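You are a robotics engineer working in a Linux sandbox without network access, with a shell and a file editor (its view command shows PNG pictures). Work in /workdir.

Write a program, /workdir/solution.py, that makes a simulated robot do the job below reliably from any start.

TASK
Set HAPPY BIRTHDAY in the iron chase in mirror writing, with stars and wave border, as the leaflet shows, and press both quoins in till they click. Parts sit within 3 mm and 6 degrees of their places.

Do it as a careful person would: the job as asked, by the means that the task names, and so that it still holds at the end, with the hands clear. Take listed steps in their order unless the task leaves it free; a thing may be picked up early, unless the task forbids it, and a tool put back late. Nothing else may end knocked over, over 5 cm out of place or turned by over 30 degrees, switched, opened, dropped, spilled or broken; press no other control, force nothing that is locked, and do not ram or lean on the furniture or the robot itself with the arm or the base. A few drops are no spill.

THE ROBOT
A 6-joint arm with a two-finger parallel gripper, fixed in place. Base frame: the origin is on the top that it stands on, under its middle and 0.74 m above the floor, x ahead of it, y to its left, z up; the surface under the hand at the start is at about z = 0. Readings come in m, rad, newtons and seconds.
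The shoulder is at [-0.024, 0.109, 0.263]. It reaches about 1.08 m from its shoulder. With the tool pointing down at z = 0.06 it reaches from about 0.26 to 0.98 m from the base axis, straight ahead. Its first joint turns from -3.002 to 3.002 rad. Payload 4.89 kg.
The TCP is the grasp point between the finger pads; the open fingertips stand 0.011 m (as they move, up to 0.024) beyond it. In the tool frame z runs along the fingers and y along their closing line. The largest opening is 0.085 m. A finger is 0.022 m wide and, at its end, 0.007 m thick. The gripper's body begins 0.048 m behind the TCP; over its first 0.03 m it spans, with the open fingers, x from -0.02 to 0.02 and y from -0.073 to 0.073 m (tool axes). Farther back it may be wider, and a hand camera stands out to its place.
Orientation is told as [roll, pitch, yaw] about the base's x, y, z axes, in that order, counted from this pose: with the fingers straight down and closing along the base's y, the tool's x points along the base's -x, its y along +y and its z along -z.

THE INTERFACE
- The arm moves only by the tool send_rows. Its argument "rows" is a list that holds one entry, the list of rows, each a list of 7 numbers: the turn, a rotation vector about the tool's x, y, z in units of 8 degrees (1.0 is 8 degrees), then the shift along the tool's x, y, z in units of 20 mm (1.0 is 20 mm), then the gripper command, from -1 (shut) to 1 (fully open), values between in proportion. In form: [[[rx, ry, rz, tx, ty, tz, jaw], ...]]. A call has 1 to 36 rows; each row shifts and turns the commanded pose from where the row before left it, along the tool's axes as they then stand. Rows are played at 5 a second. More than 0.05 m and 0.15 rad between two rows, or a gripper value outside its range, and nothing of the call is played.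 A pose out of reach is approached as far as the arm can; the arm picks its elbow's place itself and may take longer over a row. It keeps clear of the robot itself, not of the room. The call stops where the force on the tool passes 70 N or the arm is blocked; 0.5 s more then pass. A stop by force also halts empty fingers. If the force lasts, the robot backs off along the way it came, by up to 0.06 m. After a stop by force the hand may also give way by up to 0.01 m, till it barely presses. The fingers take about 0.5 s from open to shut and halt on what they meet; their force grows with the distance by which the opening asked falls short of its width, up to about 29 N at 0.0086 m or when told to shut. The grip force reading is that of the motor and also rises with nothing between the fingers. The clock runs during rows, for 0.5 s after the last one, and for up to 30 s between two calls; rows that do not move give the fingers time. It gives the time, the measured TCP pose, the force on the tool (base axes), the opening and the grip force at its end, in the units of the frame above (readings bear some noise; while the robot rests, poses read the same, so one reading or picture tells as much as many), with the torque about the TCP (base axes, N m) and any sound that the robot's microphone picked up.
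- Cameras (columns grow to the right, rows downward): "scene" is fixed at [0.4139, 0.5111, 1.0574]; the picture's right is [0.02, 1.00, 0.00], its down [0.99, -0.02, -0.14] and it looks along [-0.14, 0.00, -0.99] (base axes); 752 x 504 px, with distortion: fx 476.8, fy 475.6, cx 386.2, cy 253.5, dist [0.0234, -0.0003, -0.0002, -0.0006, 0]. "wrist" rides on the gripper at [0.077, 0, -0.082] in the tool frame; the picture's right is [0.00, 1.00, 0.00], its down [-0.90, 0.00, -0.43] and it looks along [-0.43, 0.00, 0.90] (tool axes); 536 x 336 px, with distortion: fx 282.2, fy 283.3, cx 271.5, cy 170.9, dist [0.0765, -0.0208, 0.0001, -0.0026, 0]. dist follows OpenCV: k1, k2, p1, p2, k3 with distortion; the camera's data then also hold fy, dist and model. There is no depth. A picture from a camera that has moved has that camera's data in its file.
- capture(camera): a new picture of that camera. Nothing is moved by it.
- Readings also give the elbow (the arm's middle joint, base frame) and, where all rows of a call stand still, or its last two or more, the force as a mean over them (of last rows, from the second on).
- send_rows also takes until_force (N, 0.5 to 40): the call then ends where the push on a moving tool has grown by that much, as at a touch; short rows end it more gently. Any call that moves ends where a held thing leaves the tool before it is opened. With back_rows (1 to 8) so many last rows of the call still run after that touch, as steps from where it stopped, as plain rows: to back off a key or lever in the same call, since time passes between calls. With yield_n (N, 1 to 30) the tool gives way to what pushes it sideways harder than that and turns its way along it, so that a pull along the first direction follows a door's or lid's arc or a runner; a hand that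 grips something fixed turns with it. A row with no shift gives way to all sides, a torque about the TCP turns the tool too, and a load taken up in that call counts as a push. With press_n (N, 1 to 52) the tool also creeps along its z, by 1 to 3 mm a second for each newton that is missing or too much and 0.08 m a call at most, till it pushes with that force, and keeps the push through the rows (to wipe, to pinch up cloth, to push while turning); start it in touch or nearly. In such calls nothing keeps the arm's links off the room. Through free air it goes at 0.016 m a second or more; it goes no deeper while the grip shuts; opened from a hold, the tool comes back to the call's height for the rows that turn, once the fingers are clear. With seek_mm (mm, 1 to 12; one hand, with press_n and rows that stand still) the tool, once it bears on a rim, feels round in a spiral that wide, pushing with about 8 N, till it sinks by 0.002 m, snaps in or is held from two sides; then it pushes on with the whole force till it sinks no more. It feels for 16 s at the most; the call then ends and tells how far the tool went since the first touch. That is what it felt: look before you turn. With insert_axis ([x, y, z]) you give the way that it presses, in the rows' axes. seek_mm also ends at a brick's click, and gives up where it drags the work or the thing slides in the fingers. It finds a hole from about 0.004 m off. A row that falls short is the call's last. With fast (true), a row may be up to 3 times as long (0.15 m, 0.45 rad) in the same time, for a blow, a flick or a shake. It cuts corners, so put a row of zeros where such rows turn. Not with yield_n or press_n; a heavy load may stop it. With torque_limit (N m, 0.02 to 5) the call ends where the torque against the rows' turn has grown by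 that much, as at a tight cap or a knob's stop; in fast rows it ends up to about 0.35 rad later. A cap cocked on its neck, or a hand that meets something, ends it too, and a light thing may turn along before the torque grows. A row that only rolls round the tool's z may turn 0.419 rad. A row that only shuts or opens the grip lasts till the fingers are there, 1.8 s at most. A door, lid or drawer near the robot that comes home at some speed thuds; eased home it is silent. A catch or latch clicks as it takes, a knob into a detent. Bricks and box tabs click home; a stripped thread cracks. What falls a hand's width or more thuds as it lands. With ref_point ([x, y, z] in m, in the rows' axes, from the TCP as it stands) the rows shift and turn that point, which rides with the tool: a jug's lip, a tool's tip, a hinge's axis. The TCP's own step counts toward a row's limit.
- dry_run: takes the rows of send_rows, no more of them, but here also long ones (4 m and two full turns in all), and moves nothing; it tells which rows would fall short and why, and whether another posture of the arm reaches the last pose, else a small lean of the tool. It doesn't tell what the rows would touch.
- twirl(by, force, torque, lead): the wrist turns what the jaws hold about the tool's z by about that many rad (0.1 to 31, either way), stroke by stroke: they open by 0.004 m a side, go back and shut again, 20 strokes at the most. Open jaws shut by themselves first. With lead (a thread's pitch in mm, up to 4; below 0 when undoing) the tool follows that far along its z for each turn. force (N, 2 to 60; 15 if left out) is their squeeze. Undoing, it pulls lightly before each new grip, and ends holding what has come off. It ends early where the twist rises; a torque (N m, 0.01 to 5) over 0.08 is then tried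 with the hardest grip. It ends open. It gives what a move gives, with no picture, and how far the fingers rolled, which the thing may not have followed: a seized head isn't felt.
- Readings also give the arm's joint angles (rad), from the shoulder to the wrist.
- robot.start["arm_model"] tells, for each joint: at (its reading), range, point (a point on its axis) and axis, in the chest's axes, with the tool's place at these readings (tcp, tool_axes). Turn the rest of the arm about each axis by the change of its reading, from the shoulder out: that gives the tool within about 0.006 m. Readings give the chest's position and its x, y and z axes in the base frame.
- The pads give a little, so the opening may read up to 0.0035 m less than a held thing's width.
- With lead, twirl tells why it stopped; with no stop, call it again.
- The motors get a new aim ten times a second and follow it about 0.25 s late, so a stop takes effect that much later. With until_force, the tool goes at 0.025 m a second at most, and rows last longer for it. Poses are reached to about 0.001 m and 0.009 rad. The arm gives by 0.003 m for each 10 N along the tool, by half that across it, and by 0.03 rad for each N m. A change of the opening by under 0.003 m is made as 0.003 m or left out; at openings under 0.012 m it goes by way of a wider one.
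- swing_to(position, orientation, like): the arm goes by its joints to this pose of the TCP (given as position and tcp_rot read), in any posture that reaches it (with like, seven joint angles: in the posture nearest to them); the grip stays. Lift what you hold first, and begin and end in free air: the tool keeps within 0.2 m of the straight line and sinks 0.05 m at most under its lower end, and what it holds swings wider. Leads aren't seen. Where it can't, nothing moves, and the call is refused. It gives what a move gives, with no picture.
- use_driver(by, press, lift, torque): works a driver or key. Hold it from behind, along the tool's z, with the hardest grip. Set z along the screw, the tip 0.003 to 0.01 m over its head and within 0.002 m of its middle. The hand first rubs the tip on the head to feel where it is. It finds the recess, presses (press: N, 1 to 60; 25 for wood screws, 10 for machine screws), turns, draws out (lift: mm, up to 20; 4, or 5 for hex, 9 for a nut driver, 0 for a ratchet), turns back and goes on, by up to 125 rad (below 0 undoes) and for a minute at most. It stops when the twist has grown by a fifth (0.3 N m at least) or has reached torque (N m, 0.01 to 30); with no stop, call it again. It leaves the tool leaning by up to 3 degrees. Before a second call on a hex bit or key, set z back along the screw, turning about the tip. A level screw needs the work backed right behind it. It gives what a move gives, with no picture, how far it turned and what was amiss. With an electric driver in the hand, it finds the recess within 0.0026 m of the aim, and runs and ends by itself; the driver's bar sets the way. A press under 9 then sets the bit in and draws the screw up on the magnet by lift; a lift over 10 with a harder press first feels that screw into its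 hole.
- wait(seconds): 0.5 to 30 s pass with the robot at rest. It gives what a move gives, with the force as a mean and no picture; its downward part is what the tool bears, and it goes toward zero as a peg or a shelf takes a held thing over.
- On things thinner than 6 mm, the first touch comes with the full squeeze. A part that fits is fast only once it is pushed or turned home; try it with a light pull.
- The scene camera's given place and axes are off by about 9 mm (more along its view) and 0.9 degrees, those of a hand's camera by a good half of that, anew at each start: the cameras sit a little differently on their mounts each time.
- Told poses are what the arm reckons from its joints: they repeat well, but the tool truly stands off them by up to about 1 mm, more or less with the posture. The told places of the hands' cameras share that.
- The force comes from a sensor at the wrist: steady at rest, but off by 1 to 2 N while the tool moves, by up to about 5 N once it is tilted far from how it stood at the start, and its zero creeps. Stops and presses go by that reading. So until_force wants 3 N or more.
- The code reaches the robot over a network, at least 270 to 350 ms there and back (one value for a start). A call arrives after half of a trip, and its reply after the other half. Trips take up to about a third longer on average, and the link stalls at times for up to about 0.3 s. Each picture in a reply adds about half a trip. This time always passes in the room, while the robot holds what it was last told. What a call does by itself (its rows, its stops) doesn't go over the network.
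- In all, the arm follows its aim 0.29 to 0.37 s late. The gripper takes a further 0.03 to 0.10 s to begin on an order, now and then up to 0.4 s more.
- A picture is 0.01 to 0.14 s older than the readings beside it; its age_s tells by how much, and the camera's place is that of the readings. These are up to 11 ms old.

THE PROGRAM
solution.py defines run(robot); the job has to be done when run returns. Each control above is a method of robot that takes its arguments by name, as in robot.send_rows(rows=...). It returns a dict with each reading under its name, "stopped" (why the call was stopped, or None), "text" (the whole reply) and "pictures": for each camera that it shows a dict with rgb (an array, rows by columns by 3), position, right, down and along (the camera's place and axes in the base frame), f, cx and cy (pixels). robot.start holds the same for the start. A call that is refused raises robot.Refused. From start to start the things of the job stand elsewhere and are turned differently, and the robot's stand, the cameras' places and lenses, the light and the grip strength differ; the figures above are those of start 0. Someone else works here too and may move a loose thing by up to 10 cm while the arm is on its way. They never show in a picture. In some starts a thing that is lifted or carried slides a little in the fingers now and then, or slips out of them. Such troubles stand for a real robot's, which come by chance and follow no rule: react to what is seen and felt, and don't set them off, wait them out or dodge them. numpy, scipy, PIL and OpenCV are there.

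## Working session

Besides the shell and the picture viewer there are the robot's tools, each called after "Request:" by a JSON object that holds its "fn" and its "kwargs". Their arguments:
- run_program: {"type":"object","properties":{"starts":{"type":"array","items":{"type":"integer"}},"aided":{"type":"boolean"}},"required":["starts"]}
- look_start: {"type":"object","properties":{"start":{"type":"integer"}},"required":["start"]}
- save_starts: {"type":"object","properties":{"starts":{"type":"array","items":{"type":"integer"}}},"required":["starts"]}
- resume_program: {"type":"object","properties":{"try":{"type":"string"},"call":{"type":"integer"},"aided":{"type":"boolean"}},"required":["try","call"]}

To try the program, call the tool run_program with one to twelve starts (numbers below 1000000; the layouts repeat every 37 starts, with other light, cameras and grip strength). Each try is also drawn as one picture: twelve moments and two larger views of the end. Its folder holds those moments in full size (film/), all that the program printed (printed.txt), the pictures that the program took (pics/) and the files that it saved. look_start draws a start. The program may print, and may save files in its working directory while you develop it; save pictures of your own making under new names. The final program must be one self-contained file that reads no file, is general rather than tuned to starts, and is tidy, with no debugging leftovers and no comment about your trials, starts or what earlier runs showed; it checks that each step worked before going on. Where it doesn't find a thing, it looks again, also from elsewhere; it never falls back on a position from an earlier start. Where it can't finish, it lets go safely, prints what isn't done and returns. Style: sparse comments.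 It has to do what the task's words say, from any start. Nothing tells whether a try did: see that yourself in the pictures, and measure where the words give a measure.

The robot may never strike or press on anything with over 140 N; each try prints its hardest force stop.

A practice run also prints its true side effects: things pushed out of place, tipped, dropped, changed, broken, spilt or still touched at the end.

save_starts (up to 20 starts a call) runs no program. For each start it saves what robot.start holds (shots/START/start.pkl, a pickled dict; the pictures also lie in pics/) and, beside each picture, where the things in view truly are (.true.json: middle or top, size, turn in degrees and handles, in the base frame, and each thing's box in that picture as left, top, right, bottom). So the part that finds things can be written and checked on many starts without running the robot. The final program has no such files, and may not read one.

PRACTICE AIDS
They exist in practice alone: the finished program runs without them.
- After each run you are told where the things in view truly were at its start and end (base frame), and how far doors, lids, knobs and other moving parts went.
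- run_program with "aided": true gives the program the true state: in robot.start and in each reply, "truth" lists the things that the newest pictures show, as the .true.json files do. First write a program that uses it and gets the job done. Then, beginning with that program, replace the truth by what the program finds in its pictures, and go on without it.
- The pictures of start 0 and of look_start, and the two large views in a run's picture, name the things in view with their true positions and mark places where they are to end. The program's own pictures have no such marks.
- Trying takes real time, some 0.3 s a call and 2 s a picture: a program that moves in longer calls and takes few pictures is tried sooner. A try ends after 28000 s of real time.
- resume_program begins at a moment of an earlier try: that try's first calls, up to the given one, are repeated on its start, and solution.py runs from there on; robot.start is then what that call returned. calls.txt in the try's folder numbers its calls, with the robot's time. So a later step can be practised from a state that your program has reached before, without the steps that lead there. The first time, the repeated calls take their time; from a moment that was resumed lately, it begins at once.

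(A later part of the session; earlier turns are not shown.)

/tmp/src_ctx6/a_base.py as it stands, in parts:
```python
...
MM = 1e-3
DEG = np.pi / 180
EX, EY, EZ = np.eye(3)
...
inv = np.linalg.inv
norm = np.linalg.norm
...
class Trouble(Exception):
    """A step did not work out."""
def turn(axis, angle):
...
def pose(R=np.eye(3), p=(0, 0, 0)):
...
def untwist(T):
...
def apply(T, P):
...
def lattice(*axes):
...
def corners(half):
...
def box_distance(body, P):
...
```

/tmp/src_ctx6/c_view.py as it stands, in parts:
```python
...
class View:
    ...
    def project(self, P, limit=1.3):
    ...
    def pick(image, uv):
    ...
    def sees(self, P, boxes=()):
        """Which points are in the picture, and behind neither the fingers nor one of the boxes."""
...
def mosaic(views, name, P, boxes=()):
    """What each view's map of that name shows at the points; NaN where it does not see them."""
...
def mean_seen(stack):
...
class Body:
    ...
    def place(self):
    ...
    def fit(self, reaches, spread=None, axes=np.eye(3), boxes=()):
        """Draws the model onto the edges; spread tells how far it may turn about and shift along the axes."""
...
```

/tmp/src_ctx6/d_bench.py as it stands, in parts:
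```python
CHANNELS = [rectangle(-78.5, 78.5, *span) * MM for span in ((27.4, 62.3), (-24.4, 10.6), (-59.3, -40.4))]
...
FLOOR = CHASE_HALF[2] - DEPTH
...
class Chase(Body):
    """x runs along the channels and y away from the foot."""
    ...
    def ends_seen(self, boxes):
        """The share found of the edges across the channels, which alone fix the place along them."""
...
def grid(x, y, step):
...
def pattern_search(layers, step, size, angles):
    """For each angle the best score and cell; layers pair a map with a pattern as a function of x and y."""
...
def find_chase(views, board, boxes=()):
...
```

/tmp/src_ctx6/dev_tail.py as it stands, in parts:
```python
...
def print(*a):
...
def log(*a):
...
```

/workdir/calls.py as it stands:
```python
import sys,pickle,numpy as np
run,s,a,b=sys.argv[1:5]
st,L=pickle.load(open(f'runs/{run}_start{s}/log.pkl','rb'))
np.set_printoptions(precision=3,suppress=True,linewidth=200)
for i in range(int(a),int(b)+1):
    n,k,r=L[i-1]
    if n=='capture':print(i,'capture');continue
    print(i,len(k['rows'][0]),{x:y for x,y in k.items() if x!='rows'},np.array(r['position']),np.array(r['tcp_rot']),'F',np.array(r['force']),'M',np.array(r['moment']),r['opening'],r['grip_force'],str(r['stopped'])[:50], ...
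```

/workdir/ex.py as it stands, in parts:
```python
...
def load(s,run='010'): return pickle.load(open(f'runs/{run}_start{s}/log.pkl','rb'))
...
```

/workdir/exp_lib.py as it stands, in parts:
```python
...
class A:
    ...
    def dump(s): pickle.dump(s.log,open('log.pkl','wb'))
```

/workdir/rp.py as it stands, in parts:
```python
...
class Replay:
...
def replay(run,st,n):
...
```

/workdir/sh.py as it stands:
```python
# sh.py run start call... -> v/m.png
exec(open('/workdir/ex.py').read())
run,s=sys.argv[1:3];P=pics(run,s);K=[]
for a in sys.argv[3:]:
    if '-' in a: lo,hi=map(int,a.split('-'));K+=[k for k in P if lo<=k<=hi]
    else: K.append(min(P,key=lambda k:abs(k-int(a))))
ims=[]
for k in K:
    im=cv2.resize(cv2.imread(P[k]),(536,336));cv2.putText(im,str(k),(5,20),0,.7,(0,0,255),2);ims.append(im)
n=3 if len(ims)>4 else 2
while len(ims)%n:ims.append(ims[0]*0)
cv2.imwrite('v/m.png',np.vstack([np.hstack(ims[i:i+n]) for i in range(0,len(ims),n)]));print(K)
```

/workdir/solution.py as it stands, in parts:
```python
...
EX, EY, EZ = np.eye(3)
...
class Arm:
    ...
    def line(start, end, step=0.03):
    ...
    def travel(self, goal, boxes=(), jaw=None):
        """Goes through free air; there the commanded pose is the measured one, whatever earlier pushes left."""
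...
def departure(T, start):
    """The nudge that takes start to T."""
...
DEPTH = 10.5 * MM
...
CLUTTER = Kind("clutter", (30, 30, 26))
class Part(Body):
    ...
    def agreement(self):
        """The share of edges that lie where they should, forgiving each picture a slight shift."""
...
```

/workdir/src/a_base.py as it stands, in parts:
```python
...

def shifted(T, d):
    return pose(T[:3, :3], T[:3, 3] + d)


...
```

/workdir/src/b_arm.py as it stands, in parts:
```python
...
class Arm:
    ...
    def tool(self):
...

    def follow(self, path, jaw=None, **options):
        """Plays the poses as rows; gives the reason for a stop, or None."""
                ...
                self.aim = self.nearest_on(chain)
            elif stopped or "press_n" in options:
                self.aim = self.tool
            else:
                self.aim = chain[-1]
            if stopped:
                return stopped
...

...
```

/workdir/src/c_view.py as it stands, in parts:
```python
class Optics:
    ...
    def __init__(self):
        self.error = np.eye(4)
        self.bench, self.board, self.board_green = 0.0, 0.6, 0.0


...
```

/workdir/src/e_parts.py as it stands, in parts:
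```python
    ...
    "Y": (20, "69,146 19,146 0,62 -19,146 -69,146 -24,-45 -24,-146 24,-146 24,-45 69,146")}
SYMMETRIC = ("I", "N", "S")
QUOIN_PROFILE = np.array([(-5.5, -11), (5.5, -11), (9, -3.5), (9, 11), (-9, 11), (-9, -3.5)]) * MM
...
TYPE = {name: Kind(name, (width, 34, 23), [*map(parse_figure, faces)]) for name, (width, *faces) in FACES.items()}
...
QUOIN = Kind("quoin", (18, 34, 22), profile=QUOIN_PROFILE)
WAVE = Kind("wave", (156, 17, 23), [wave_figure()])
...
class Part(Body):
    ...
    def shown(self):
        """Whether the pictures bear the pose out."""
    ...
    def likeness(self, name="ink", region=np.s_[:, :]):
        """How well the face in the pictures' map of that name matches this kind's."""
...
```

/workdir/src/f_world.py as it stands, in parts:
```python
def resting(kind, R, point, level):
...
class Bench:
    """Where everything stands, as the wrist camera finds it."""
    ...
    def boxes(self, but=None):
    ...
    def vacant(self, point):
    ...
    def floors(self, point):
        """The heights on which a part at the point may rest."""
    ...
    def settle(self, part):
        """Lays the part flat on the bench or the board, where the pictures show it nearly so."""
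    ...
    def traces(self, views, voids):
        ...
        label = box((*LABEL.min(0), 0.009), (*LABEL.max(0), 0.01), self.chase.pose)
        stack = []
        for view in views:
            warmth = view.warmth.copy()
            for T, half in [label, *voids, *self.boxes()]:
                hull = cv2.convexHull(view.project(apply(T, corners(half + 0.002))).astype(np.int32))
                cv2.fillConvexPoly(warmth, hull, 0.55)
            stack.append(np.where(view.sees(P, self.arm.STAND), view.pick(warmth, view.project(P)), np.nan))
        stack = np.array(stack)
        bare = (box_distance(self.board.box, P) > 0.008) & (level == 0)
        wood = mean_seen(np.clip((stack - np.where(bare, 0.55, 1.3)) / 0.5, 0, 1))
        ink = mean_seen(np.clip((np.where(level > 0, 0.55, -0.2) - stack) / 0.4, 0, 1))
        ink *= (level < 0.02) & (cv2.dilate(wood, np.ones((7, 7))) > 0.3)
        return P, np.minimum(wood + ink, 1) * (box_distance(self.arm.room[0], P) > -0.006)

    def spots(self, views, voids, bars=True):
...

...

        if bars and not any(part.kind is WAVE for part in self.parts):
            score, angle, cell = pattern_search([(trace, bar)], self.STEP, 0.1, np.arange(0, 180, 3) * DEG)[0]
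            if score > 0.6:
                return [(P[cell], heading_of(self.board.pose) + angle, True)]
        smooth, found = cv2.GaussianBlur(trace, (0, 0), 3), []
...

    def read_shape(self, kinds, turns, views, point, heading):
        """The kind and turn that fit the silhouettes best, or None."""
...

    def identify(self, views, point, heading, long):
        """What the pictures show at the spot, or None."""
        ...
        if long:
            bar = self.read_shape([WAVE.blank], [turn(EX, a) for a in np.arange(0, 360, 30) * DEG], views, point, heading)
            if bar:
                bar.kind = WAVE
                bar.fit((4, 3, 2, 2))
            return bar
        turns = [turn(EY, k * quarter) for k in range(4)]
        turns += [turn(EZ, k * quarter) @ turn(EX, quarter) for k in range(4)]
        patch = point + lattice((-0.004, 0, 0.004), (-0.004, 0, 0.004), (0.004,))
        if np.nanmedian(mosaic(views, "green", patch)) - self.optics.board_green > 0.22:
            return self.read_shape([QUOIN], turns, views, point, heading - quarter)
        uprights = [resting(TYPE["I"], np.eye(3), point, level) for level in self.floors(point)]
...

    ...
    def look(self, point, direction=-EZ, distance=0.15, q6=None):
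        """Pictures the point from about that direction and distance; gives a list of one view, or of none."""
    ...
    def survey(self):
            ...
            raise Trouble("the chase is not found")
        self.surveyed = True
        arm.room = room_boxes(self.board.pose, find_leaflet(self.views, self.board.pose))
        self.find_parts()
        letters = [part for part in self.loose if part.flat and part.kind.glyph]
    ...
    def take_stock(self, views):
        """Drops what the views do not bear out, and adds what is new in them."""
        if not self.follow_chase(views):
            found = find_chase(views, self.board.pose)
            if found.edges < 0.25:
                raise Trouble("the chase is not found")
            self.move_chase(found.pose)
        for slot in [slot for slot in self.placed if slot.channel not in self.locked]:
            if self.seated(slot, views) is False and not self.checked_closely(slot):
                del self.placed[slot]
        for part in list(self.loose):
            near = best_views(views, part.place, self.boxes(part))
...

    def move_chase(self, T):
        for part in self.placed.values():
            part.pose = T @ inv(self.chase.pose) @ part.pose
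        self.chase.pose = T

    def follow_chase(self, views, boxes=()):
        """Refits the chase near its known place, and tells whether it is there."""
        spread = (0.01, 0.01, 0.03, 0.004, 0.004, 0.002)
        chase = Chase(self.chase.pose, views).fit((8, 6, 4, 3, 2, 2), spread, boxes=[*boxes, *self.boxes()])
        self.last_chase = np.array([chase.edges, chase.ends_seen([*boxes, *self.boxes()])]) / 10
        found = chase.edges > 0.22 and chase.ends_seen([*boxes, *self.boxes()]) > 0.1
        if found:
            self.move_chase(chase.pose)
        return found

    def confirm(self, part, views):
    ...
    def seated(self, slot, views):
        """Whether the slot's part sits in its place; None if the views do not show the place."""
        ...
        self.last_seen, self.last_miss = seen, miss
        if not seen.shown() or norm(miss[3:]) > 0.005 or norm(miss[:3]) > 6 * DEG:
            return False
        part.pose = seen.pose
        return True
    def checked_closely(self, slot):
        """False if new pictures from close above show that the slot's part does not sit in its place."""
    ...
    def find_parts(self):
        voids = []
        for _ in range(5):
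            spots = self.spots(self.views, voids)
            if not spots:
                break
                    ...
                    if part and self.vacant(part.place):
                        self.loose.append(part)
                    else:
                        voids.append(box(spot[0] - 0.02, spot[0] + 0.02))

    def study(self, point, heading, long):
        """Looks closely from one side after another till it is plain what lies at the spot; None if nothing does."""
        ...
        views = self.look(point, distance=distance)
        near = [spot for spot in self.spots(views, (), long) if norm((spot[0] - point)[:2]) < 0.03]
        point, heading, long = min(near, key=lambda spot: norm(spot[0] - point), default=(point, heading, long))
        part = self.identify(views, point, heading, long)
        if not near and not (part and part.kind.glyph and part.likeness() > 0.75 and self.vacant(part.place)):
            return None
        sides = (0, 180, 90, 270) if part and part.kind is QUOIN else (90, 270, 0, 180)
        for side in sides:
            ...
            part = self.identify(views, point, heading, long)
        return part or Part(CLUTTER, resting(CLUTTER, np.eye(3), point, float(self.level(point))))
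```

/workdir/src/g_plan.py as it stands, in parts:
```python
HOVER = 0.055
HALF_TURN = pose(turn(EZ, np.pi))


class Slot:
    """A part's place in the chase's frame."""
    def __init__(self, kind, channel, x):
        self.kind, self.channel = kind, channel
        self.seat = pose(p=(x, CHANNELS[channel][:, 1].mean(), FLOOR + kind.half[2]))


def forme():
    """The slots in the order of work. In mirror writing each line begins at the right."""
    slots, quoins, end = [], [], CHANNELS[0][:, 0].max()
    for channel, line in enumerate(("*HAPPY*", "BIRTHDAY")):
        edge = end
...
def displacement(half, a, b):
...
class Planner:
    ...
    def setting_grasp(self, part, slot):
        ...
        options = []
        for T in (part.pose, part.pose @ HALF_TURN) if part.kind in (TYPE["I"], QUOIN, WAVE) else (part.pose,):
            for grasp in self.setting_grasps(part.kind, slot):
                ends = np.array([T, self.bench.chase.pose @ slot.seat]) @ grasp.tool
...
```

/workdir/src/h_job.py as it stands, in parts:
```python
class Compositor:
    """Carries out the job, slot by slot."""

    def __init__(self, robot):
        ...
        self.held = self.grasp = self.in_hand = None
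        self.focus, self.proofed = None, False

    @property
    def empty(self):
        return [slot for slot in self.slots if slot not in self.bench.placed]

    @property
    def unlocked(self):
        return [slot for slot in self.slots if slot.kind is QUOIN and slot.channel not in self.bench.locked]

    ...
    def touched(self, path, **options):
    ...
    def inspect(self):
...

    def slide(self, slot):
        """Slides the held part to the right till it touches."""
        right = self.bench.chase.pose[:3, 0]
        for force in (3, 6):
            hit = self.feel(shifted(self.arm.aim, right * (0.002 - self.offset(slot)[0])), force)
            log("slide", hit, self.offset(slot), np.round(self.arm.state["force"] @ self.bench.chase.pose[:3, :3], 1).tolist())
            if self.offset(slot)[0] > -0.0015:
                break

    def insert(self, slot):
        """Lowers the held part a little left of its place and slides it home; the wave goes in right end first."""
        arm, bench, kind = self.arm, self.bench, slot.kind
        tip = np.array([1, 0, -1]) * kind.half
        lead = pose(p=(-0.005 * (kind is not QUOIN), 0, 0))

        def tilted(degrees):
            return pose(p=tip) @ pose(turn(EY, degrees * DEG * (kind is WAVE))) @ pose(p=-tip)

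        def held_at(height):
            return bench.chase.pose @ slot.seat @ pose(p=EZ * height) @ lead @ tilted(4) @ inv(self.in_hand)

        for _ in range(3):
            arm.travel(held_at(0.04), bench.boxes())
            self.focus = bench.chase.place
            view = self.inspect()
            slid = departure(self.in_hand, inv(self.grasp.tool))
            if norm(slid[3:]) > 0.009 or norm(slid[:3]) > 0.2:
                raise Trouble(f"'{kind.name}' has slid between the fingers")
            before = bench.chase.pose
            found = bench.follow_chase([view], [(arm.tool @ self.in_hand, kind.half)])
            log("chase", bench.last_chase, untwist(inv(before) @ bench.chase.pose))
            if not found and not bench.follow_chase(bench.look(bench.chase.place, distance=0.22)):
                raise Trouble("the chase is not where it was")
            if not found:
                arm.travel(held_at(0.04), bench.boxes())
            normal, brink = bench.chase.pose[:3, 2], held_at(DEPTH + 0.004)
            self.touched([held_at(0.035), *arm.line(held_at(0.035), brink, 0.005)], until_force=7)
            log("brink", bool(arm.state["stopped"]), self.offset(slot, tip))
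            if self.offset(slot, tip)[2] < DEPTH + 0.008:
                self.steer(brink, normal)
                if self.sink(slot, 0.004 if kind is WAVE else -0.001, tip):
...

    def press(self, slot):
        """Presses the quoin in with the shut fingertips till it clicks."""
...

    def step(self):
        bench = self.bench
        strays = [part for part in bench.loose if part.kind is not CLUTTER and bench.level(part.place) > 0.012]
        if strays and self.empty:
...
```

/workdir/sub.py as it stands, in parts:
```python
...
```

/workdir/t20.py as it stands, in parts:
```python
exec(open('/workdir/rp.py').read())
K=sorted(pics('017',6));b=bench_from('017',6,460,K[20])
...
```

```bash
cd /workdir && python3 calls.py 017 25 154 166 | cut -c1-220;python3 calls.py 017 25 330 338 | cut -c1-220; python3 - <<'EOF'
import pickle
st,L=pickle.load(open('runs/017_start25/log.pkl','rb'))
print(L[160][2]['text']); print(L[156+100][2]['text'])
EOF
python3 sh.py 017 25 154 167 169 339
```

```text
154 capture
155 6 {'until_force': 7} [0.145 0.601 0.067] [-0.014 -0.002  0.78 ] F [-0.3 -0.8  0.3] M [ 0.11 -0.07  0.02] 0.034 41.6 None 
156 1 {} [0.145 0.6   0.067] [-0.014 -0.002  0.78 ] F [-0.6 -0.7  0.2] M [ 0.09 -0.1   0.02] 0.034 41.5 None 
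157 1 {} [0.144 0.6   0.067] [-0.014 -0.002  0.78 ] F [-0.3 -0.4  0.3] M [ 0.06 -0.06  0.01] 0.034 41.8 None 
158 1 {} [0.144 0.6   0.067] [-0.014 -0.002  0.78 ] F [-0.6 -0.2  0.1] M [ 0.03 -0.1   0.01] 0.034 41.3 None 
159 15 {'until_force': 4} [0.145 0.6   0.064] [-0.014 -0.004  0.78 ] F [ 0.2 -1.   0.4] M [ 0.07 -0.1   0.02] 0.034 42.1 stopped in row 7: the force on the tool changed by 
160 12 {'until_force': 8} [0.145 0.6   0.063] [-0.014 -0.002  0.78 ] F [ 0.1 -1.2 -0.1] M [ 0.12 -0.06  0.  ] 0.034 41.3 stopped in row 6: the force on the tool changed by 
161 3 {'press_n': 8, 'seek_mm': 3, 'insert_axis': [np.float64(-1.125593956555788e-06), np.float64(-7.313580989850018e-17), np.float64(0.9999999999993661)]} [0.14  0.593 0.054] [-0.012  0.     0.787] F [ 4.4 -3.5 10.2] M 
162 1 {} [0.139 0.593 0.054] [-0.016  0.     0.786] F [ 5.  -2.6  5.4] M [-0.02 -0.1  -0.02] 0.034 42.3 None 
163 16 {'until_force': 3} [0.14  0.593 0.054] [-0.014  0.001  0.787] F [ 2.4 -1.7  3.1] M [ 0.02 -0.13  0.  ] 0.034 41.3 stopped in row 3: the force on the tool changed by 
164 16 {'until_force': 6} [0.14  0.594 0.054] [-0.014  0.001  0.787] F [ 2.6 -2.   3.1] M [ 0.07 -0.1   0.  ] 0.034 42.0 stopped in row 3: the force on the tool changed by 
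165 2 {} [0.14  0.593 0.054] [-0.012  0.003  0.787] F [-0.1 -0.1  0.1] M [ 0.01 -0.03  0.02] 0.0429 0.1 None 
166 4 {} [0.139 0.594 0.107] [-0.012  0.003  0.787] F [-0.7  0.  -0.2] M [ 0.01 -0.12  0.  ] 0.0429 0.1 None 
330 6 {'until_force': 7} [0.213 0.594 0.068] [-0.005  0.002  0.789] F [-0.2 -0.7 -0.1] M [ 0.09 -0.06  0.02] 0.034 42.2 None 
331 16 {'until_force': 4} [0.213 0.594 0.064] [-0.005  0.002  0.789] F [-0.3 -0.8  0.1] M [ 0.14 -0.15  0.01] 0.034 41.8 stopped in row 9: the force on the tool changed by 
332 11 {'until_force': 8} [0.214 0.594 0.062] [-0.007  0.002  0.789] F [-0.5 -1.7 -0.7] M [ 0.16 -0.16  0.02] 0.034 42.1 stopped in row 6: the force on the tool changed by 
333 3 {'press_n': 8, 'seek_mm': 3, 'insert_axis': [np.float64(-0.003003358839350899), np.float64(-3.0000066943958683e-12), np.float64(0.9999954899076691)]} [0.207 0.587 0.053] [-0.007 -0.014  0.796] F [ 2.3 -1.5  8.8] M 
334 1 {} [0.207 0.587 0.053] [-0.003 -0.005  0.794] F [ 1.4 -0.8  6.9] M [ 0.18 -0.15 -0.03] 0.034 41.6 None 
335 18 {'until_force': 3} [0.207 0.587 0.054] [-0.003 -0.002  0.796] F [-0.5 -1.6  3. ] M [ 0.14 -0.14  0.01] 0.034 41.4 stopped in row 4: the force on the tool changed by 
336 18 {'until_force': 6} [0.207 0.587 0.054] [-0.003 -0.002  0.796] F [ 0.4 -1.3  2.8] M [ 0.14 -0.04  0.01] 0.034 42.0 stopped in row 3: the force on the tool changed by 
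337 2 {} [0.207 0.587 0.051] [-0.003 -0.002  0.796] F [-0.9 -1.1  0. ] M [ 0.17 -0.14  0.02] 0.0429 0.1 None 
338 4 {} [0.207 0.588 0.106] [-0.003 -0.002  0.796] F [-1.2 -0.9 -0.8] M [ 0.12 -0.18  0.01] 0.0429 0.1 None 
time: 386.1
position: [0.1395, 0.5933, 0.054]
tcp_rot: [-0.012, 0.0, 0.787]
force: [4.4, -3.5, 10.2]
mean force: [0.36, -1.2, 6.79]
moment: [-0.01, -0.06, 0.0]
opening: 0.034
grip_force: 41.8
joint angles: [1.216, 0.623, 0.0, 1.868, 2.485, 1.583, 0.431]
elbow: [0.139, 0.2351, 0.6081]
joints allow a turn about the tool's z of: [2.618, -3.491]
the tool went since the first touch: [-0.006, -0.0066, -0.0001]
chest position: [-0.0, -0.0001, 0.2631]
chest axes: [[1.0, 0.0, 0.0], [0.0, 1.0, 0.0002], [0.0, -0.0002, 1.0]]
time: 635.4
position: [0.2486, 0.629, 0.0539]
tcp_rot: [0.012, 0.026, -2.353]
force: [-0.3, -1.4, 1.1]
mean force: [0.24, -3.16, 5.42]
moment: [0.15, -0.06, 0.03]
opening: 0.034
grip_force: 41.3
joint angles: [1.082, 0.709, 0.0, 1.702, 2.433, 1.59, -2.85]
elbow: [0.1837, 0.248, 0.586]
joints allow a turn about the tool's z of: [5.76, -0.175]
the tool went since the first touch: [0.0007, -0.0003, -0.0097]
chest position: [-0.0, -0.0001, 0.2631]
chest axes: [[1.0, 0.0, 0.0], [0.0, 1.0, 0.0], [0.0, 0.0, 1.0]]
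stopped in row 3: it sank and bears again, or is held from two sides; the commanded pose is now the measured one
[154, 167, 167, 339]
```

View /workdir/v/m.png

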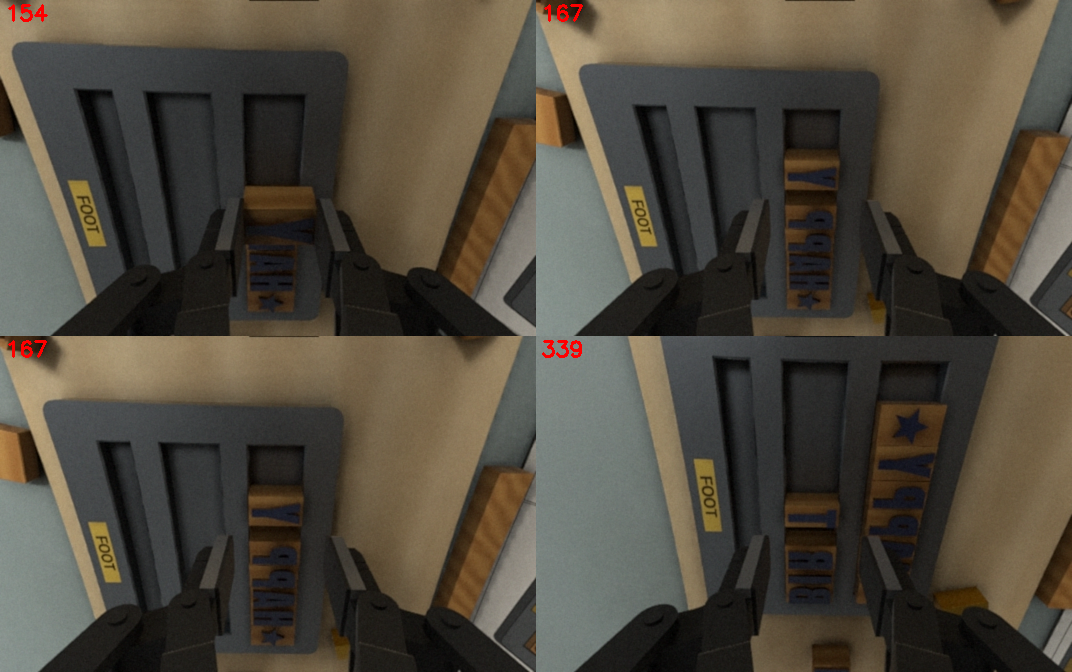

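```bash
cd /workdir && for s in 36 25 31 45 28; do echo == $s; grep -h -B7 -A4 " level " runs/017_start$s/out.txt | grep -v "inspect\|chase\|grip\|confirm" | cut -c1-130 ; done; grep -h "press\|HEARD" runs/017_start{36,25,31,45,28}/out.txt | cut -c1-100
```

```text
== 36
1241 brink False [-5.  -0.6 14.2]
1243 sink 4 True [-4.1 -0.5  8.7] [0.9, -2.4, -1.9]
1244 sink 8 False [-4.3 -0.3  4.2] [0.9, -1.7, -0.8]
1245 slide True [-1.4 -0.1  8.7] [-0.3, -2.1, -1.4]
1246 level False [-1.5 -0.4  4.7] [-1.5 -0.3  5.9] [-0.17, 0.14, 0.08]
1247 down [-1.7 -0.1  4.3] [-1.7  0.   5.3] [0.06, -0.1, 0.08]
1250 seated wave True <wave e0.75 L0.95 v1 > [ 1.1 57.4 -0.2 -1.3  0.4  4.3] [65.2 77. ]
1250 shift <quoin e0.72 v5 sure flat [0.7, 0.57, 0.36, 0.34]> [1000.   -0.   -0.] [191.9  58.1  13.5] lean 0.87 0.50 to [   0.    
--
1344 brink False [-5.6 -0.3 13.8]
1345 sink 4 False [-5.1 -0.2  4.3] [0.5, -1.9, -0.8]
1346 slide True [0.9 0.3 9.2] [-1.7, -1.0, -0.9]
1347 level False [0.3 0.1 3.2] [ 0.3 -0.2  3.7] [0.06, -0.01, 0.05]
1348 down [ 0.5 -0.  -0.4] [ 0.5 -0.3 -0.5] [0.03, -0.03, 0.05]
1351 seated wave True <wave e0.71 L0.96 v1 > [-10.8   1.5  -0.9  -0.4   0.    0.8] [67.1 72.9]
1362 HEARD snap
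1362 press 25 [-0.4 -0.7 10.8] [-2.7, -9.0, 26.8]
== 25
588 brink False [-4.9 -0.6 13.6]
592 sink 4 False [-5.  -1.1  4.8] [-0.4, -1.0, -0.2]
593 slide True [ 0.7 -0.7 10.3] [-1.9, 0.1, -0.4]
594 level False [-0.  -0.7  4.5] [-0.  -0.8  4.8] [0.0, -0.03, 0.01]
595 down [-0.  -1.   0.1] [-0.  -1.1  0.1] [-0.03, -0.08, 0.02]
598 seated wave True <wave e0.69 L0.95 v1 > [-3.4  0.7  1.1 -0.2  0.3  0.7] [63.6 76.5]
598 shift <quoin e0.66 v5 sure flat [0.72, 0.62, 0.44, 0.4]> [1000.   -0.    0.] [97.8 82.3 13.5] lean 1.00 1.00 to [1000.    0.  
== 31
412 brink False [-5.2 -0.6 14.2]
413 sink 4 True [-4.8 -1.2  4.1] [0.4, 0.2, 1.2]
414 slide True [ 0.7 -0.7  9.8] [0.9, -0.1, 0.8]
415 level False [-0.1 -1.   4.6] [-0.1 -0.7  6.7] [-0.08, -0.28, -0.01]
416 down [ 0.3 -0.9  3.5] [ 0.3 -0.6  4.6] [0.19, -0.18, -0.01]
419 seated wave True <wave e0.66 L0.96 v1 > [ 2.2 -0.4 -1.4 -0.   0.   0.3] [65.7 97.5]
419 shift <quoin e0.69 v3 sure flat [0.79, 0.67, 0.4, 0.23]> [-1000.    -0.    -0.] [-120.4   64.7   13.5] lean 0.87 0.50 to [   0
== 45
501 brink False [-4.9  0.3 14.6]
505 sink 4 False [-4.4 -0.   3.8] [0.9, -0.2, -0.6]
506 slide True [1. 0. 9.] [-1.1, 1.4, -0.1]
507 level False [ 0.4 -0.   3.4] [0.4 0.1 3.6] [-0.01, 0.15, 0.01]
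508 down [0.3 0.  0.4] [0.3 0.2 0.6] [-0.08, 0.16, 0.01]
511 seated wave True <wave e0.68 L0.95 v1 > [ 5.   2.1 -1.3 -0.  -0.1  0.5] [74.4 92.1]
511 shift <quoin e0.63 v5 flat [0.61, 0.57, 0.43, 0.25]> [1000.   -0.    0.] [110.5  86.4  13.5] lean 0.87 0.50 to [   0.    0. 10
== 28
441 brink False [-5.1  0.2 13.7]
442 sink 4 False [-4.8 -0.9  3.8] [-3.1, -0.8, 1.1]
443 slide True [ 0.4 -0.5  8.9] [-1.1, -1.4, 1.5]
444 level False [-0.2 -0.6  3. ] [-0.2 -0.4  3.8] [-0.01, 0.03, 0.03]
445 down [-0.3 -0.5  1.1] [-0.3 -0.2  0.6] [-0.05, -0.01, 0.02]
448 seated wave True <wave e0.66 L0.95 v1 > [-8.7  1.4  1.7 -0.3  0.5  0.9] [71.7 88.8]
448 shift <quoin e0.66 v5 sure flat [0.7, 0.56, 0.44, 0.29]> [1000.   -0.   -0.] [-162.1   38.9   13.5] lean 0.87 0.50 to [   0.  
1362 HEARD snap
1362 press 25 [-0.4 -0.7 10.8] [-2.7, -9.0, 26.8]
1369 HEARD snap
1369 press 25 [-1.   0.2 10.5] [-3.4, -8.5, 25.7]
686 HEARD snap
686 press 25 [-0.2 -0.  10.3] [-2.3, -7.8, 25.6]
693 HEARD snap
693 press 25 [-0.8 -0.1 10.7] [-2.7, -8.1, 27.2]
508 HEARD snap
508 press 25 [-0.9 -0.4 10.3] [-5.0, -6.5, 25.5]
515 HEARD snap
515 press 25 [-0.7 -0.2 10.7] [-4.7, -6.1, 24.9]
595 HEARD snap
595 press 25 [-1.  -0.4 10.8] [-1.6, 7.2, 25.2]
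602 HEARD snap
602 press 25 [-0.9 -0.2 11.1] [-1.4, 6.5, 26.2]
544 HEARD snap
544 press 25 [-0.5 -0.7  9.6] [-3.2, 4.2, 25.4]
551 HEARD snap
551 press 25 [-1.   0.1 10.6] [-1.1, 6.2, 23.6]
```

```bash
cd /workdir && export OMP_NUM_THREADS=1 && cp -r src /tmp/src_017 && cat > t21.py <<'EOF'
# replay run with unchanged code, dump states at each follow_chase / take_stock for offline tests
exec(open('/workdir/rp.py').read())
run,s=sys.argv[1],int(sys.argv[2])
D=[];orig=Bench.follow_chase;ts=Bench.take_stock
def vinfo(v): return v.idx,v.free.copy()
osnap=Bench.snap
def snap(self,hidden=()):
    v=osnap(self,hidden);v.idx=self.arm.robot.i;return v
Bench.snap=snap
def state(b): return dict(chase=b.chase.pose,board=b.board.pose,room=list(b.arm.room),optics=dict(b.optics.__dict__),loose=[(p.kind.name,p.half,p.pose,p.sure,p.flat) for p in b.loose],placed=[(p.kind.name,p.half,p.pose) for p in b.placed.values()])
def fc(self,views,boxes=()):
    D.append(('chase',state(self),[(v.idx,np.packbits(v.free)) for v in views],list(boxes)));return orig(self,views,boxes)
def st(self,views):
    D.append(('stock',state(self),[(v.idx,np.packbits(v.free)) for v in views],()));return ts(self,views)
Bench.follow_chase=fc;Bench.take_stock=st
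job,r=replay(run,s,10**6 if len(sys.argv)<4 else int(sys.argv[3])) if False else (None,None)
r=Replay(run,s,10**6);r.n=len(r.L) if len(sys.argv)<4 else int(sys.argv[3]);job=Compositor(r)
try: job.work()
except Stop: pass
print(s,r.i,len(r.L),len(D));pickle.dump(D,open(f'/tmp/D_{run}_{s}.pkl','wb'))
EOF
(timeout 560 python3 t21.py 017 36 700 2>&1 | tail -1; ) & (timeout 270 python3 t21.py 017 25 2>&1 | tail -1; timeout 280 python3 t21.py 017 31 2>&1 | tail -1); wait
```

```text
36 700 1375 68
31 516 521 40
```

```bash
cd /workdir && export OMP_NUM_THREADS=1 && cat > /tmp/e1.py <<'EOF'
import sys; sys.path.insert(0,'/workdir')
from sub import sub
# ---- A chase refit
sub('f_world.py','''        if not self.follow_chase(views):
            found = find_chase(views, self.board.pose)
            if found.edges < 0.25:
                raise Trouble("the chase is not found")
            self.move_chase(found.pose)
        for slot in [slot for slot in self.placed if slot.channel not in self.locked]:
            if self.seated(slot, views) is False and not self.checked_closely(slot):
                del self.placed[slot]
''','''        if not self.follow_chase(views, guesses=[find_chase(views, self.board.pose).pose]):
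            raise Trouble("the chase is not found")
        for slot in [slot for slot in self.placed if slot.channel not in self.locked]:
            if self.seated(slot, views) is False and not self.checked_closely(slot):
                self.loose.append(self.placed.pop(slot))
''')
sub('f_world.py','''    def move_chase(self, T):
        for part in self.placed.values():
            part.pose = T @ inv(self.chase.pose) @ part.pose
        self.chase.pose = T

    def follow_chase(self, views, boxes=()):
        """Refits the chase near its known place, and tells whether it is there."""
        spread = (0.01, 0.01, 0.03, 0.004, 0.004, 0.002)
        chase = Chase(self.chase.pose, views).fit((8, 6, 4, 3, 2, 2), spread, boxes=[*boxes, *self.boxes()])
        self.last_chase = np.array([chase.edges, chase.ends_seen([*boxes, *self.boxes()])]) / 10
        found = chase.edges > 0.22 and chase.ends_seen([*boxes, *self.boxes()]) > 0.1
        if found:
            self.move_chase(chase.pose)
        return found
''','''    def follow_chase(self, views, boxes=(), guesses=()):
        """Refits the chase at its known place, or elsewhere if it fits clearly better; tells whether it is seen."""
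        known, fits = self.chase.pose, []
        nudges = [pose(p=(x, y, 0)) for x, y in lattice((-0.008, 0, 0.008), (-0.008, 0, 0.008)) if x or y]
        nudges += [pose(turn(EZ, a * DEG)) for a in (-3, 3)]
        for T in [known, *guesses, *[known @ nudge for nudge in nudges]]:
            hiding = [*boxes, *[part.box for part in self.loose]]
            hiding += [(T @ inv(known) @ part.pose, part.half) for part in self.placed.values()]
            chase = Chase(T, views).fit((8, 6, 4, 3, 2, 2), (0.01, 0.01, 0.03, 0.004, 0.004, 0.002), boxes=hiding)
            ends = chase.ends_seen(hiding)
            merit = chase.edges + ends / 2
            if chase.edges > 0.22 and ends > 0.1 and (T is known or merit > 0.65):
                fits.append((merit + 0.22 * (T is known), chase.pose))
            if T is known:
                self.last_chase = np.array([chase.edges, ends, 0]) / 10
        if fits:
            T = max(fits, key=lambda fit: fit[0])[1]
            self.last_chase[2] = max(fits, key=lambda fit: fit[0])[0] / 10
            for part in self.placed.values():
                part.pose = T @ inv(known) @ part.pose
            self.chase.pose = T
        return bool(fits)
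''')
sub('f_world.py','''        if not seen.shown() or norm(miss[3:]) > 0.005 or norm(miss[:3]) > 6 * DEG:
            return False
''','''        if not seen.shown() or not slot.holds(inv(self.chase.pose) @ seen.pose):
            return False
''')
sub('g_plan.py','''        self.seat = pose(p=(x, CHANNELS[channel][:, 1].mean(), FLOOR + kind.half[2]))
''','''        self.seat = pose(p=(x, CHANNELS[channel][:, 1].mean(), FLOOR + kind.half[2]))

    def holds(self, T):
        """Whether a part at the pose T sits in this place."""
        miss = untwist(inv(self.seat) @ T)
        return norm(miss[3:]) < 0.005 and norm(miss[:3]) < 6 * DEG and displacement(self.kind.half, T, self.seat) < 0.0065
''')
sub('g_plan.py','''        for T in (part.pose, part.pose @ HALF_TURN) if part.kind in (TYPE["I"], QUOIN, WAVE) else (part.pose,):
''','''        for T in part.equal_poses:
''')
sub('g_plan.py','''HALF_TURN = pose(turn(EZ, np.pi))
''','')
sub('a_base.py','''def shifted(T, d):''','''HALF_TURN = pose(turn(EZ, np.pi))


def shifted(T, d):''')
sub('e_parts.py','''    @property
    def facing(self):''','''    @property
    def equal_poses(self):
        """The pose, and the one turned round if the part looks the same in it."""
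        return [self.pose, self.pose @ HALF_TURN] if self.kind.name in SYMMETRIC else [self.pose]

    @property
    def facing(self):''')
sub('e_parts.py','SYMMETRIC = ("I", "N", "S")','SYMMETRIC = ("I", "N", "S", "quoin", "wave")')
sub('h_job.py','''    def step(self):
        bench = self.bench
''','''    def tally(self):
        """Counts as set what sits in its place with no gap to its right; all else in the chase counts as loose."""
        bench, broken = self.bench, set()
        for slot in self.slots:
            if slot.channel in broken and slot in bench.placed:
                bench.loose.append(bench.placed.pop(slot))
            for part in bench.loose if slot.channel not in broken and slot not in bench.placed else ():
                for T in part.equal_poses:
                    if part.kind is slot.kind and slot.holds(inv(bench.chase.pose) @ T):
                        part.pose, bench.placed[slot], self.proofed = T, part, False
                        log("ADOPTED", part)
            if slot not in bench.placed:
                broken.add(slot.channel)
        bench.loose = [part for part in bench.loose if part not in bench.placed.values()]

    def step(self):
        bench = self.bench
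        self.tally()
''')
# ---- B wave
sub('f_world.py','''            score, angle, cell = pattern_search([(trace, bar)], self.STEP, 0.1, np.arange(0, 180, 3) * DEG)[0]
            if score > 0.6:
''','''            closed = cv2.morphologyEx(np.float32(trace), cv2.MORPH_CLOSE, np.ones((4, 4)))
            score, angle, cell = pattern_search([(closed, bar)], self.STEP, 0.1, np.arange(0, 180, 3) * DEG)[0]
            if score > 0.68:
''')
sub('f_world.py','''            bar = self.read_shape([WAVE.blank], [turn(EX, a) for a in np.arange(0, 360, 30) * DEG], views, point, heading)
            if bar:
                bar.kind = WAVE
                bar.fit((4, 3, 2, 2))
            return bar
''','''            return self.read_wave(views, point, heading)
''')
sub('f_world.py','''    def identify(self, views, point, heading, long):''','''    def read_wave(self, views, point, heading):
        """The border, by its face if the pictures show that, else by its silhouettes; or None."""
        bar = self.read_shape([WAVE.blank], [turn(EX, a) for a in np.arange(0, 360, 30) * DEG], views, point, heading)
        starts = [resting(WAVE, turn(EZ, heading), point, level) for level in self.floors(point)] + ([bar.pose] if bar else [])
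        faces = [Part(WAVE, T @ pose(p=EX * x), views).fit((8, 6, 4, 3, 2, 2)) for T in starts for x in np.arange(-24, 25, 6) * MM]
        faces = [face for face in faces if face.likeness() > 0.75]
        if faces:
            bar = self.settle(max(faces, key=Part.agreement))
            bar.sure = True
        elif bar:
            bar.kind = WAVE
            bar.fit((4, 3, 2, 2))
        return bar

    def identify(self, views, point, heading, long):''')
sub('f_world.py','''        near = [spot for spot in self.spots(views, (), long) if norm((spot[0] - point)[:2]) < 0.03]
        point, heading, long = min(near, key=lambda spot: norm(spot[0] - point), default=(point, heading, long))
        part = self.identify(views, point, heading, long)
        if not near and not (part and part.kind.glyph and part.likeness() > 0.75 and self.vacant(part.place)):
            return None
''','''        near = [spot for spot in self.spots(views, (), long) if norm((spot[0] - point)[:2]) < 0.03 + 0.05 * long]
        spots = [spot for spot in near if spot[2] == long and norm((spot[0] - point)[:2]) < 0.03]
        point, heading, _ = min(spots, key=lambda spot: norm(spot[0] - point), default=(point, heading, long))
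        part = self.identify(views, point, heading, long)
        if not near and not (part and part.kind.glyph and part.likeness() > 0.75 and self.vacant(part.place)):
            return None
''')
# ---- D traces
sub('f_world.py','''        stack = []
        for view in views:
            warmth = view.warmth.copy()
            for T, half in [label, *voids, *self.boxes()]:
                hull = cv2.convexHull(view.project(apply(T, corners(half + 0.002))).astype(np.int32))
                cv2.fillConvexPoly(warmth, hull, 0.55)
            stack.append(np.where(view.sees(P, self.arm.STAND), view.pick(warmth, view.project(P)), np.nan))
        stack = np.array(stack)
        bare = (box_distance(self.board.box, P) > 0.008) & (level == 0)
        wood = mean_seen(np.clip((stack - np.where(bare, 0.55, 1.3)) / 0.5, 0, 1))
        ink = mean_seen(np.clip((np.where(level > 0, 0.55, -0.2) - stack) / 0.4, 0, 1))
        ink *= (level < 0.02) & (cv2.dilate(wood, np.ones((7, 7))) > 0.3)
''','''        unknown = []
        for view in views:
            mask = np.ones(view.hue.shape, np.float32)
            for T, half in [label, *voids, *self.boxes()]:
                cv2.fillConvexPoly(mask, cv2.convexHull(view.project(apply(T, corners(half + 0.002))).astype(np.int32)), 0)
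            unknown.append(view.pick(mask, view.project(P)))
        warmth, green, iron = mosaic(views, "warmth", P, self.arm.STAND), mosaic(views, "green", P, self.arm.STAND), level > 0.02
        bare = (box_distance(self.board.box, P) > 0.008) & (level == 0) | (cv2.erode(np.uint8(iron), np.ones((11, 11))) > 0)
        wood = mean_seen(np.clip((warmth - np.where(bare, 0.55, 1.3)) / 0.5, 0, 1) * unknown)
        blue = np.where(iron, (self.optics.iron_green - 0.08 - green) / 0.08, (np.where(level > 0, 0.55, -0.2) - warmth) / 0.4)
        ink = mean_seen(np.clip(blue, 0, 1) * unknown) * (cv2.dilate(wood, np.ones((7, 7))) > 0.3)
''')
sub('f_world.py','''        self.surveyed = True
''','''        self.surveyed = True
        self.optics.iron_green = np.nanmedian(mosaic(self.views, "green", apply(self.chase.pose, grid((-0.09, 0.09), (-0.06, 0.07), 0.005))))
''')
sub('c_view.py','self.bench, self.board, self.board_green = 0.0, 0.6, 0.0','self.bench, self.board, self.board_green, self.iron_green = 0.0, 0.6, 0.0, 0.0')
sub('f_world.py','''        patch = point + lattice((-0.004, 0, 0.004), (-0.004, 0, 0.004), (0.004,))
        if np.nanmedian(mosaic(views, "green", patch)) - self.optics.board_green > 0.22:
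''','''        patch = mosaic(views, "green", point + lattice((-0.004, 0, 0.004), (-0.004, 0, 0.004), (0.004,)))
        if (patch > self.optics.board_green + 0.22).sum() > np.isfinite(patch).sum() / 2:
''')
# ---- E
sub('b_arm.py','''    def follow(self, path, jaw=None, **options):''','''    @property
    def give(self):
        """How far the force on the tool bends it away from its commanded place."""
        R = self.tool[:3, :3]
        return R @ (self.state["force"] @ R * (0.15, 0.15, 0.3)) * MM

    def follow(self, path, jaw=None, **options):''')
sub('b_arm.py','''            elif stopped or "press_n" in options:
                self.aim = self.tool
            else:
                self.aim = chain[-1]
''','''            elif stopped:
                self.aim = self.tool
            else:
                self.aim = shifted(self.tool, -self.give) if "press_n" in options else chain[-1]
''')
EOF
python3 /tmp/e1.py && grep -n "def sink" -A95 src/h_job.py | head -5
```

```text
153:    def sink(self, slot, height, point):
154-        """Lowers the held part till the point is that far above its place, feeling for the channel on the way."""
155-        arm, normal = self.arm, self.bench.chase.pose[:3, 2]
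156-        for force in (4, 8):
157-            if self.offset(slot, point)[2] > height + 0.003:
```

```bash
cd /workdir && export OMP_NUM_THREADS=1 && cat > /tmp/e2.py <<'EOF'
import sys; sys.path.insert(0,'/workdir')
from sub import sub
sub('f_world.py','''        voids = []
        for _ in range(5):
            spots = self.spots(self.views, voids)
''','''        voids, bars = [], True
        for _ in range(6):
            spots = self.spots(self.views, voids, bars)
''')
sub('f_world.py','''                        self.loose.append(part)
                    else:
                        voids.append(''','''                        self.loose.append(part)
                    elif spot[2]:
                        bars = False
                    else:
                        voids.append(''')
sub('f_world.py','''        return part or Part(CLUTTER,''','''        return part if part or long else Part(CLUTTER,''')
sub('f_world.py','''            bar.sure = True
        elif bar:
            bar.kind = WAVE
            bar.fit((4, 3, 2, 2))
        return bar
''','''            bar.sure = True
            return bar
        if not bar or bar.agreement() < 0.25:
            return None
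        bar.kind = WAVE
        return bar.fit((4, 3, 2, 2))
''')
s=open('/workdir/src/h_job.py').read()
a=s.index('    def slide(self, slot):');b=s.index('    def press(self, slot):')
new='''    def slide(self, slot):
        """Eases the held part off what it bears on, and slides it to the right till it touches."""
        arm, (right, _, normal) = self.arm, self.bench.chase.pose[:3, :3].T
        for force, enough in ((3.5, -0.0015 if slot.kind is not WAVE else 1), (6, -0.005), (7, -0.005)):
            if self.offset(slot)[0] < -0.003:
                self.touched([shifted(arm.aim, arm.give + normal * 0.0012)])
            hit = self.feel(shifted(arm.aim, right * (0.0025 - self.offset(slot)[0])), force)
            log("slide", hit, self.offset(slot), np.round(self.arm.state["force"] @ self.bench.chase.pose[:3, :3], 1).tolist())
            if self.offset(slot)[0] > enough:
                return True
        return False

    def lay_wave(self, slot):
        """Swings the wave's left end down into the channel and pushes it to the floor."""
        arm, normal = self.arm, self.bench.chase.pose[:3, 2]
        start = arm.aim @ self.in_hand
        hit = self.touched([start @ tipped(WAVE, -a) @ inv(self.in_hand) for a in np.linspace(0, WAVE_TILT, 13)], until_force=8)
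        log("level", hit, self.offset(slot), arm.state["moment"])
        for force in (8, 12):
            self.feel(shifted(arm.aim, -normal * (self.offset(slot)[2] + 0.002)), force)
            log("down", self.offset(slot), arm.state["moment"])
            if self.offset(slot)[2] < 0.0025:
                return True
            self.slide(slot)
        return False

    def enter(self, slot):
        """Lowers the held part a little left of its place, the wave right end first; tells whether it went in."""
        arm, bench, kind = self.arm, self.bench, slot.kind
        toe, roll = kind.half * (1, 0, -1), self.grasp.tool[1, 1] > 0
        bias = self.bias.get(roll, self.bias.get(not roll, 0))
        lead = pose(p=(-0.005 * (kind is not QUOIN), bias, 0)) @ tipped(kind, WAVE_TILT * (kind is WAVE))

        def held_at(height):
            return bench.chase.pose @ slot.seat @ pose(p=EZ * height) @ lead @ inv(self.in_hand)

        arm.travel(held_at(0.04), bench.boxes())
        self.focus = bench.chase.place
        view = self.inspect()
        slid = departure(self.in_hand, inv(self.grasp.tool))
        if norm(slid[3:]) > 0.009 or norm(slid[:3]) > 0.2:
            raise Trouble(f"'{kind.name}' has slid between the fingers")
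        before = bench.chase.pose
        if not bench.follow_chase([view], [(arm.tool @ self.in_hand, kind.half)]):
            if not bench.follow_chase(bench.look(bench.chase.place, distance=0.22)):
                raise Trouble("the chase is not where it was")
            arm.travel(held_at(0.04), bench.boxes())
        log("chase", bench.last_chase, untwist(inv(before) @ bench.chase.pose))
        brink = held_at(DEPTH + 0.004)
        self.touched([held_at(0.035), *arm.line(held_at(0.035), brink, 0.005)], until_force=7)
        log("brink", bool(arm.state["stopped"]), self.offset(slot, toe), "bias", float(bias))
        if self.offset(slot, toe)[2] > DEPTH + 0.008:
            raise Trouble(f"something is in the way of '{kind.name}'")
        self.steer(brink, bench.chase.pose[:3, 2])
        aimed = self.offset(slot, toe)[1]
        if not self.sink(slot, 0.004 if kind is WAVE else -0.001, toe):
            return False
        guided = self.offset(slot, toe)[1] - aimed - arm.give @ -bench.chase.pose[:3, 1] * 0
        if abs(guided) > 0.0004:
            self.bias[roll] = np.clip(aimed + guided + np.sign(guided) * 0.0003, -0.0025, 0.0025)
        return True

    def insert(self, slot):
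        """Sets the held part in the slot, and checks how it sits."""
        arm, bench, part = self.arm, self.bench, self.held
        for _ in range(3):
            if self.enter(slot) and (part.kind is QUOIN or self.slide(slot)) and (part.kind is not WAVE or self.lay_wave(slot)):
                break
            self.touched(arm.line(arm.aim, shifted(arm.aim, 0.03 * bench.chase.pose[:3, 2]), 0.01))
        else:
            raise Trouble(f"'{part.kind.name}' does not go into its channel")
        self.proofed, released = False, self.let_go()
        part.pose, part.flat, bench.placed[slot] = bench.chase.pose @ slot.seat, False, part
        view = bench.snap()
        bench.follow_chase([view])
        ok = bench.seated(slot, [view])
        log("seated", part.kind.name, ok, bench.last_seen, bench.last_miss, bench.last_chase)
        if not ok and not bench.checked_closely(slot):
            part.pose = released
            bench.loose.append(bench.placed.pop(slot))
            raise Trouble(f"'{part.kind.name}' does not sit in its place")

'''
new=new.replace(' - arm.give @ -bench.chase.pose[:3, 1] * 0','')
open('/workdir/src/h_job.py','w').write(s[:a]+new+s[b:])
sub('h_job.py','''class Compositor:
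''','''WAVE_TILT = 4 * DEG


def tipped(kind, angle):
    """A turn about a part's lower right edge that lifts its left end."""
    toe = kind.half * (1, 0, -1)
    return pose(p=toe) @ pose(turn(EY, angle)) @ pose(p=-toe)


class Compositor:
''')
sub('h_job.py','''        self.focus, self.proofed = None, False
''','''        self.focus, self.proofed, self.bias = None, False, {}
''')
EOF
python3 /tmp/e2.py && ./build.sh dev && python3 und.py solution.py
```

```text
undefined {}
unused {'lettering': 428, '__getattr__': 2082, '_': 352, 'note': 1089}
```

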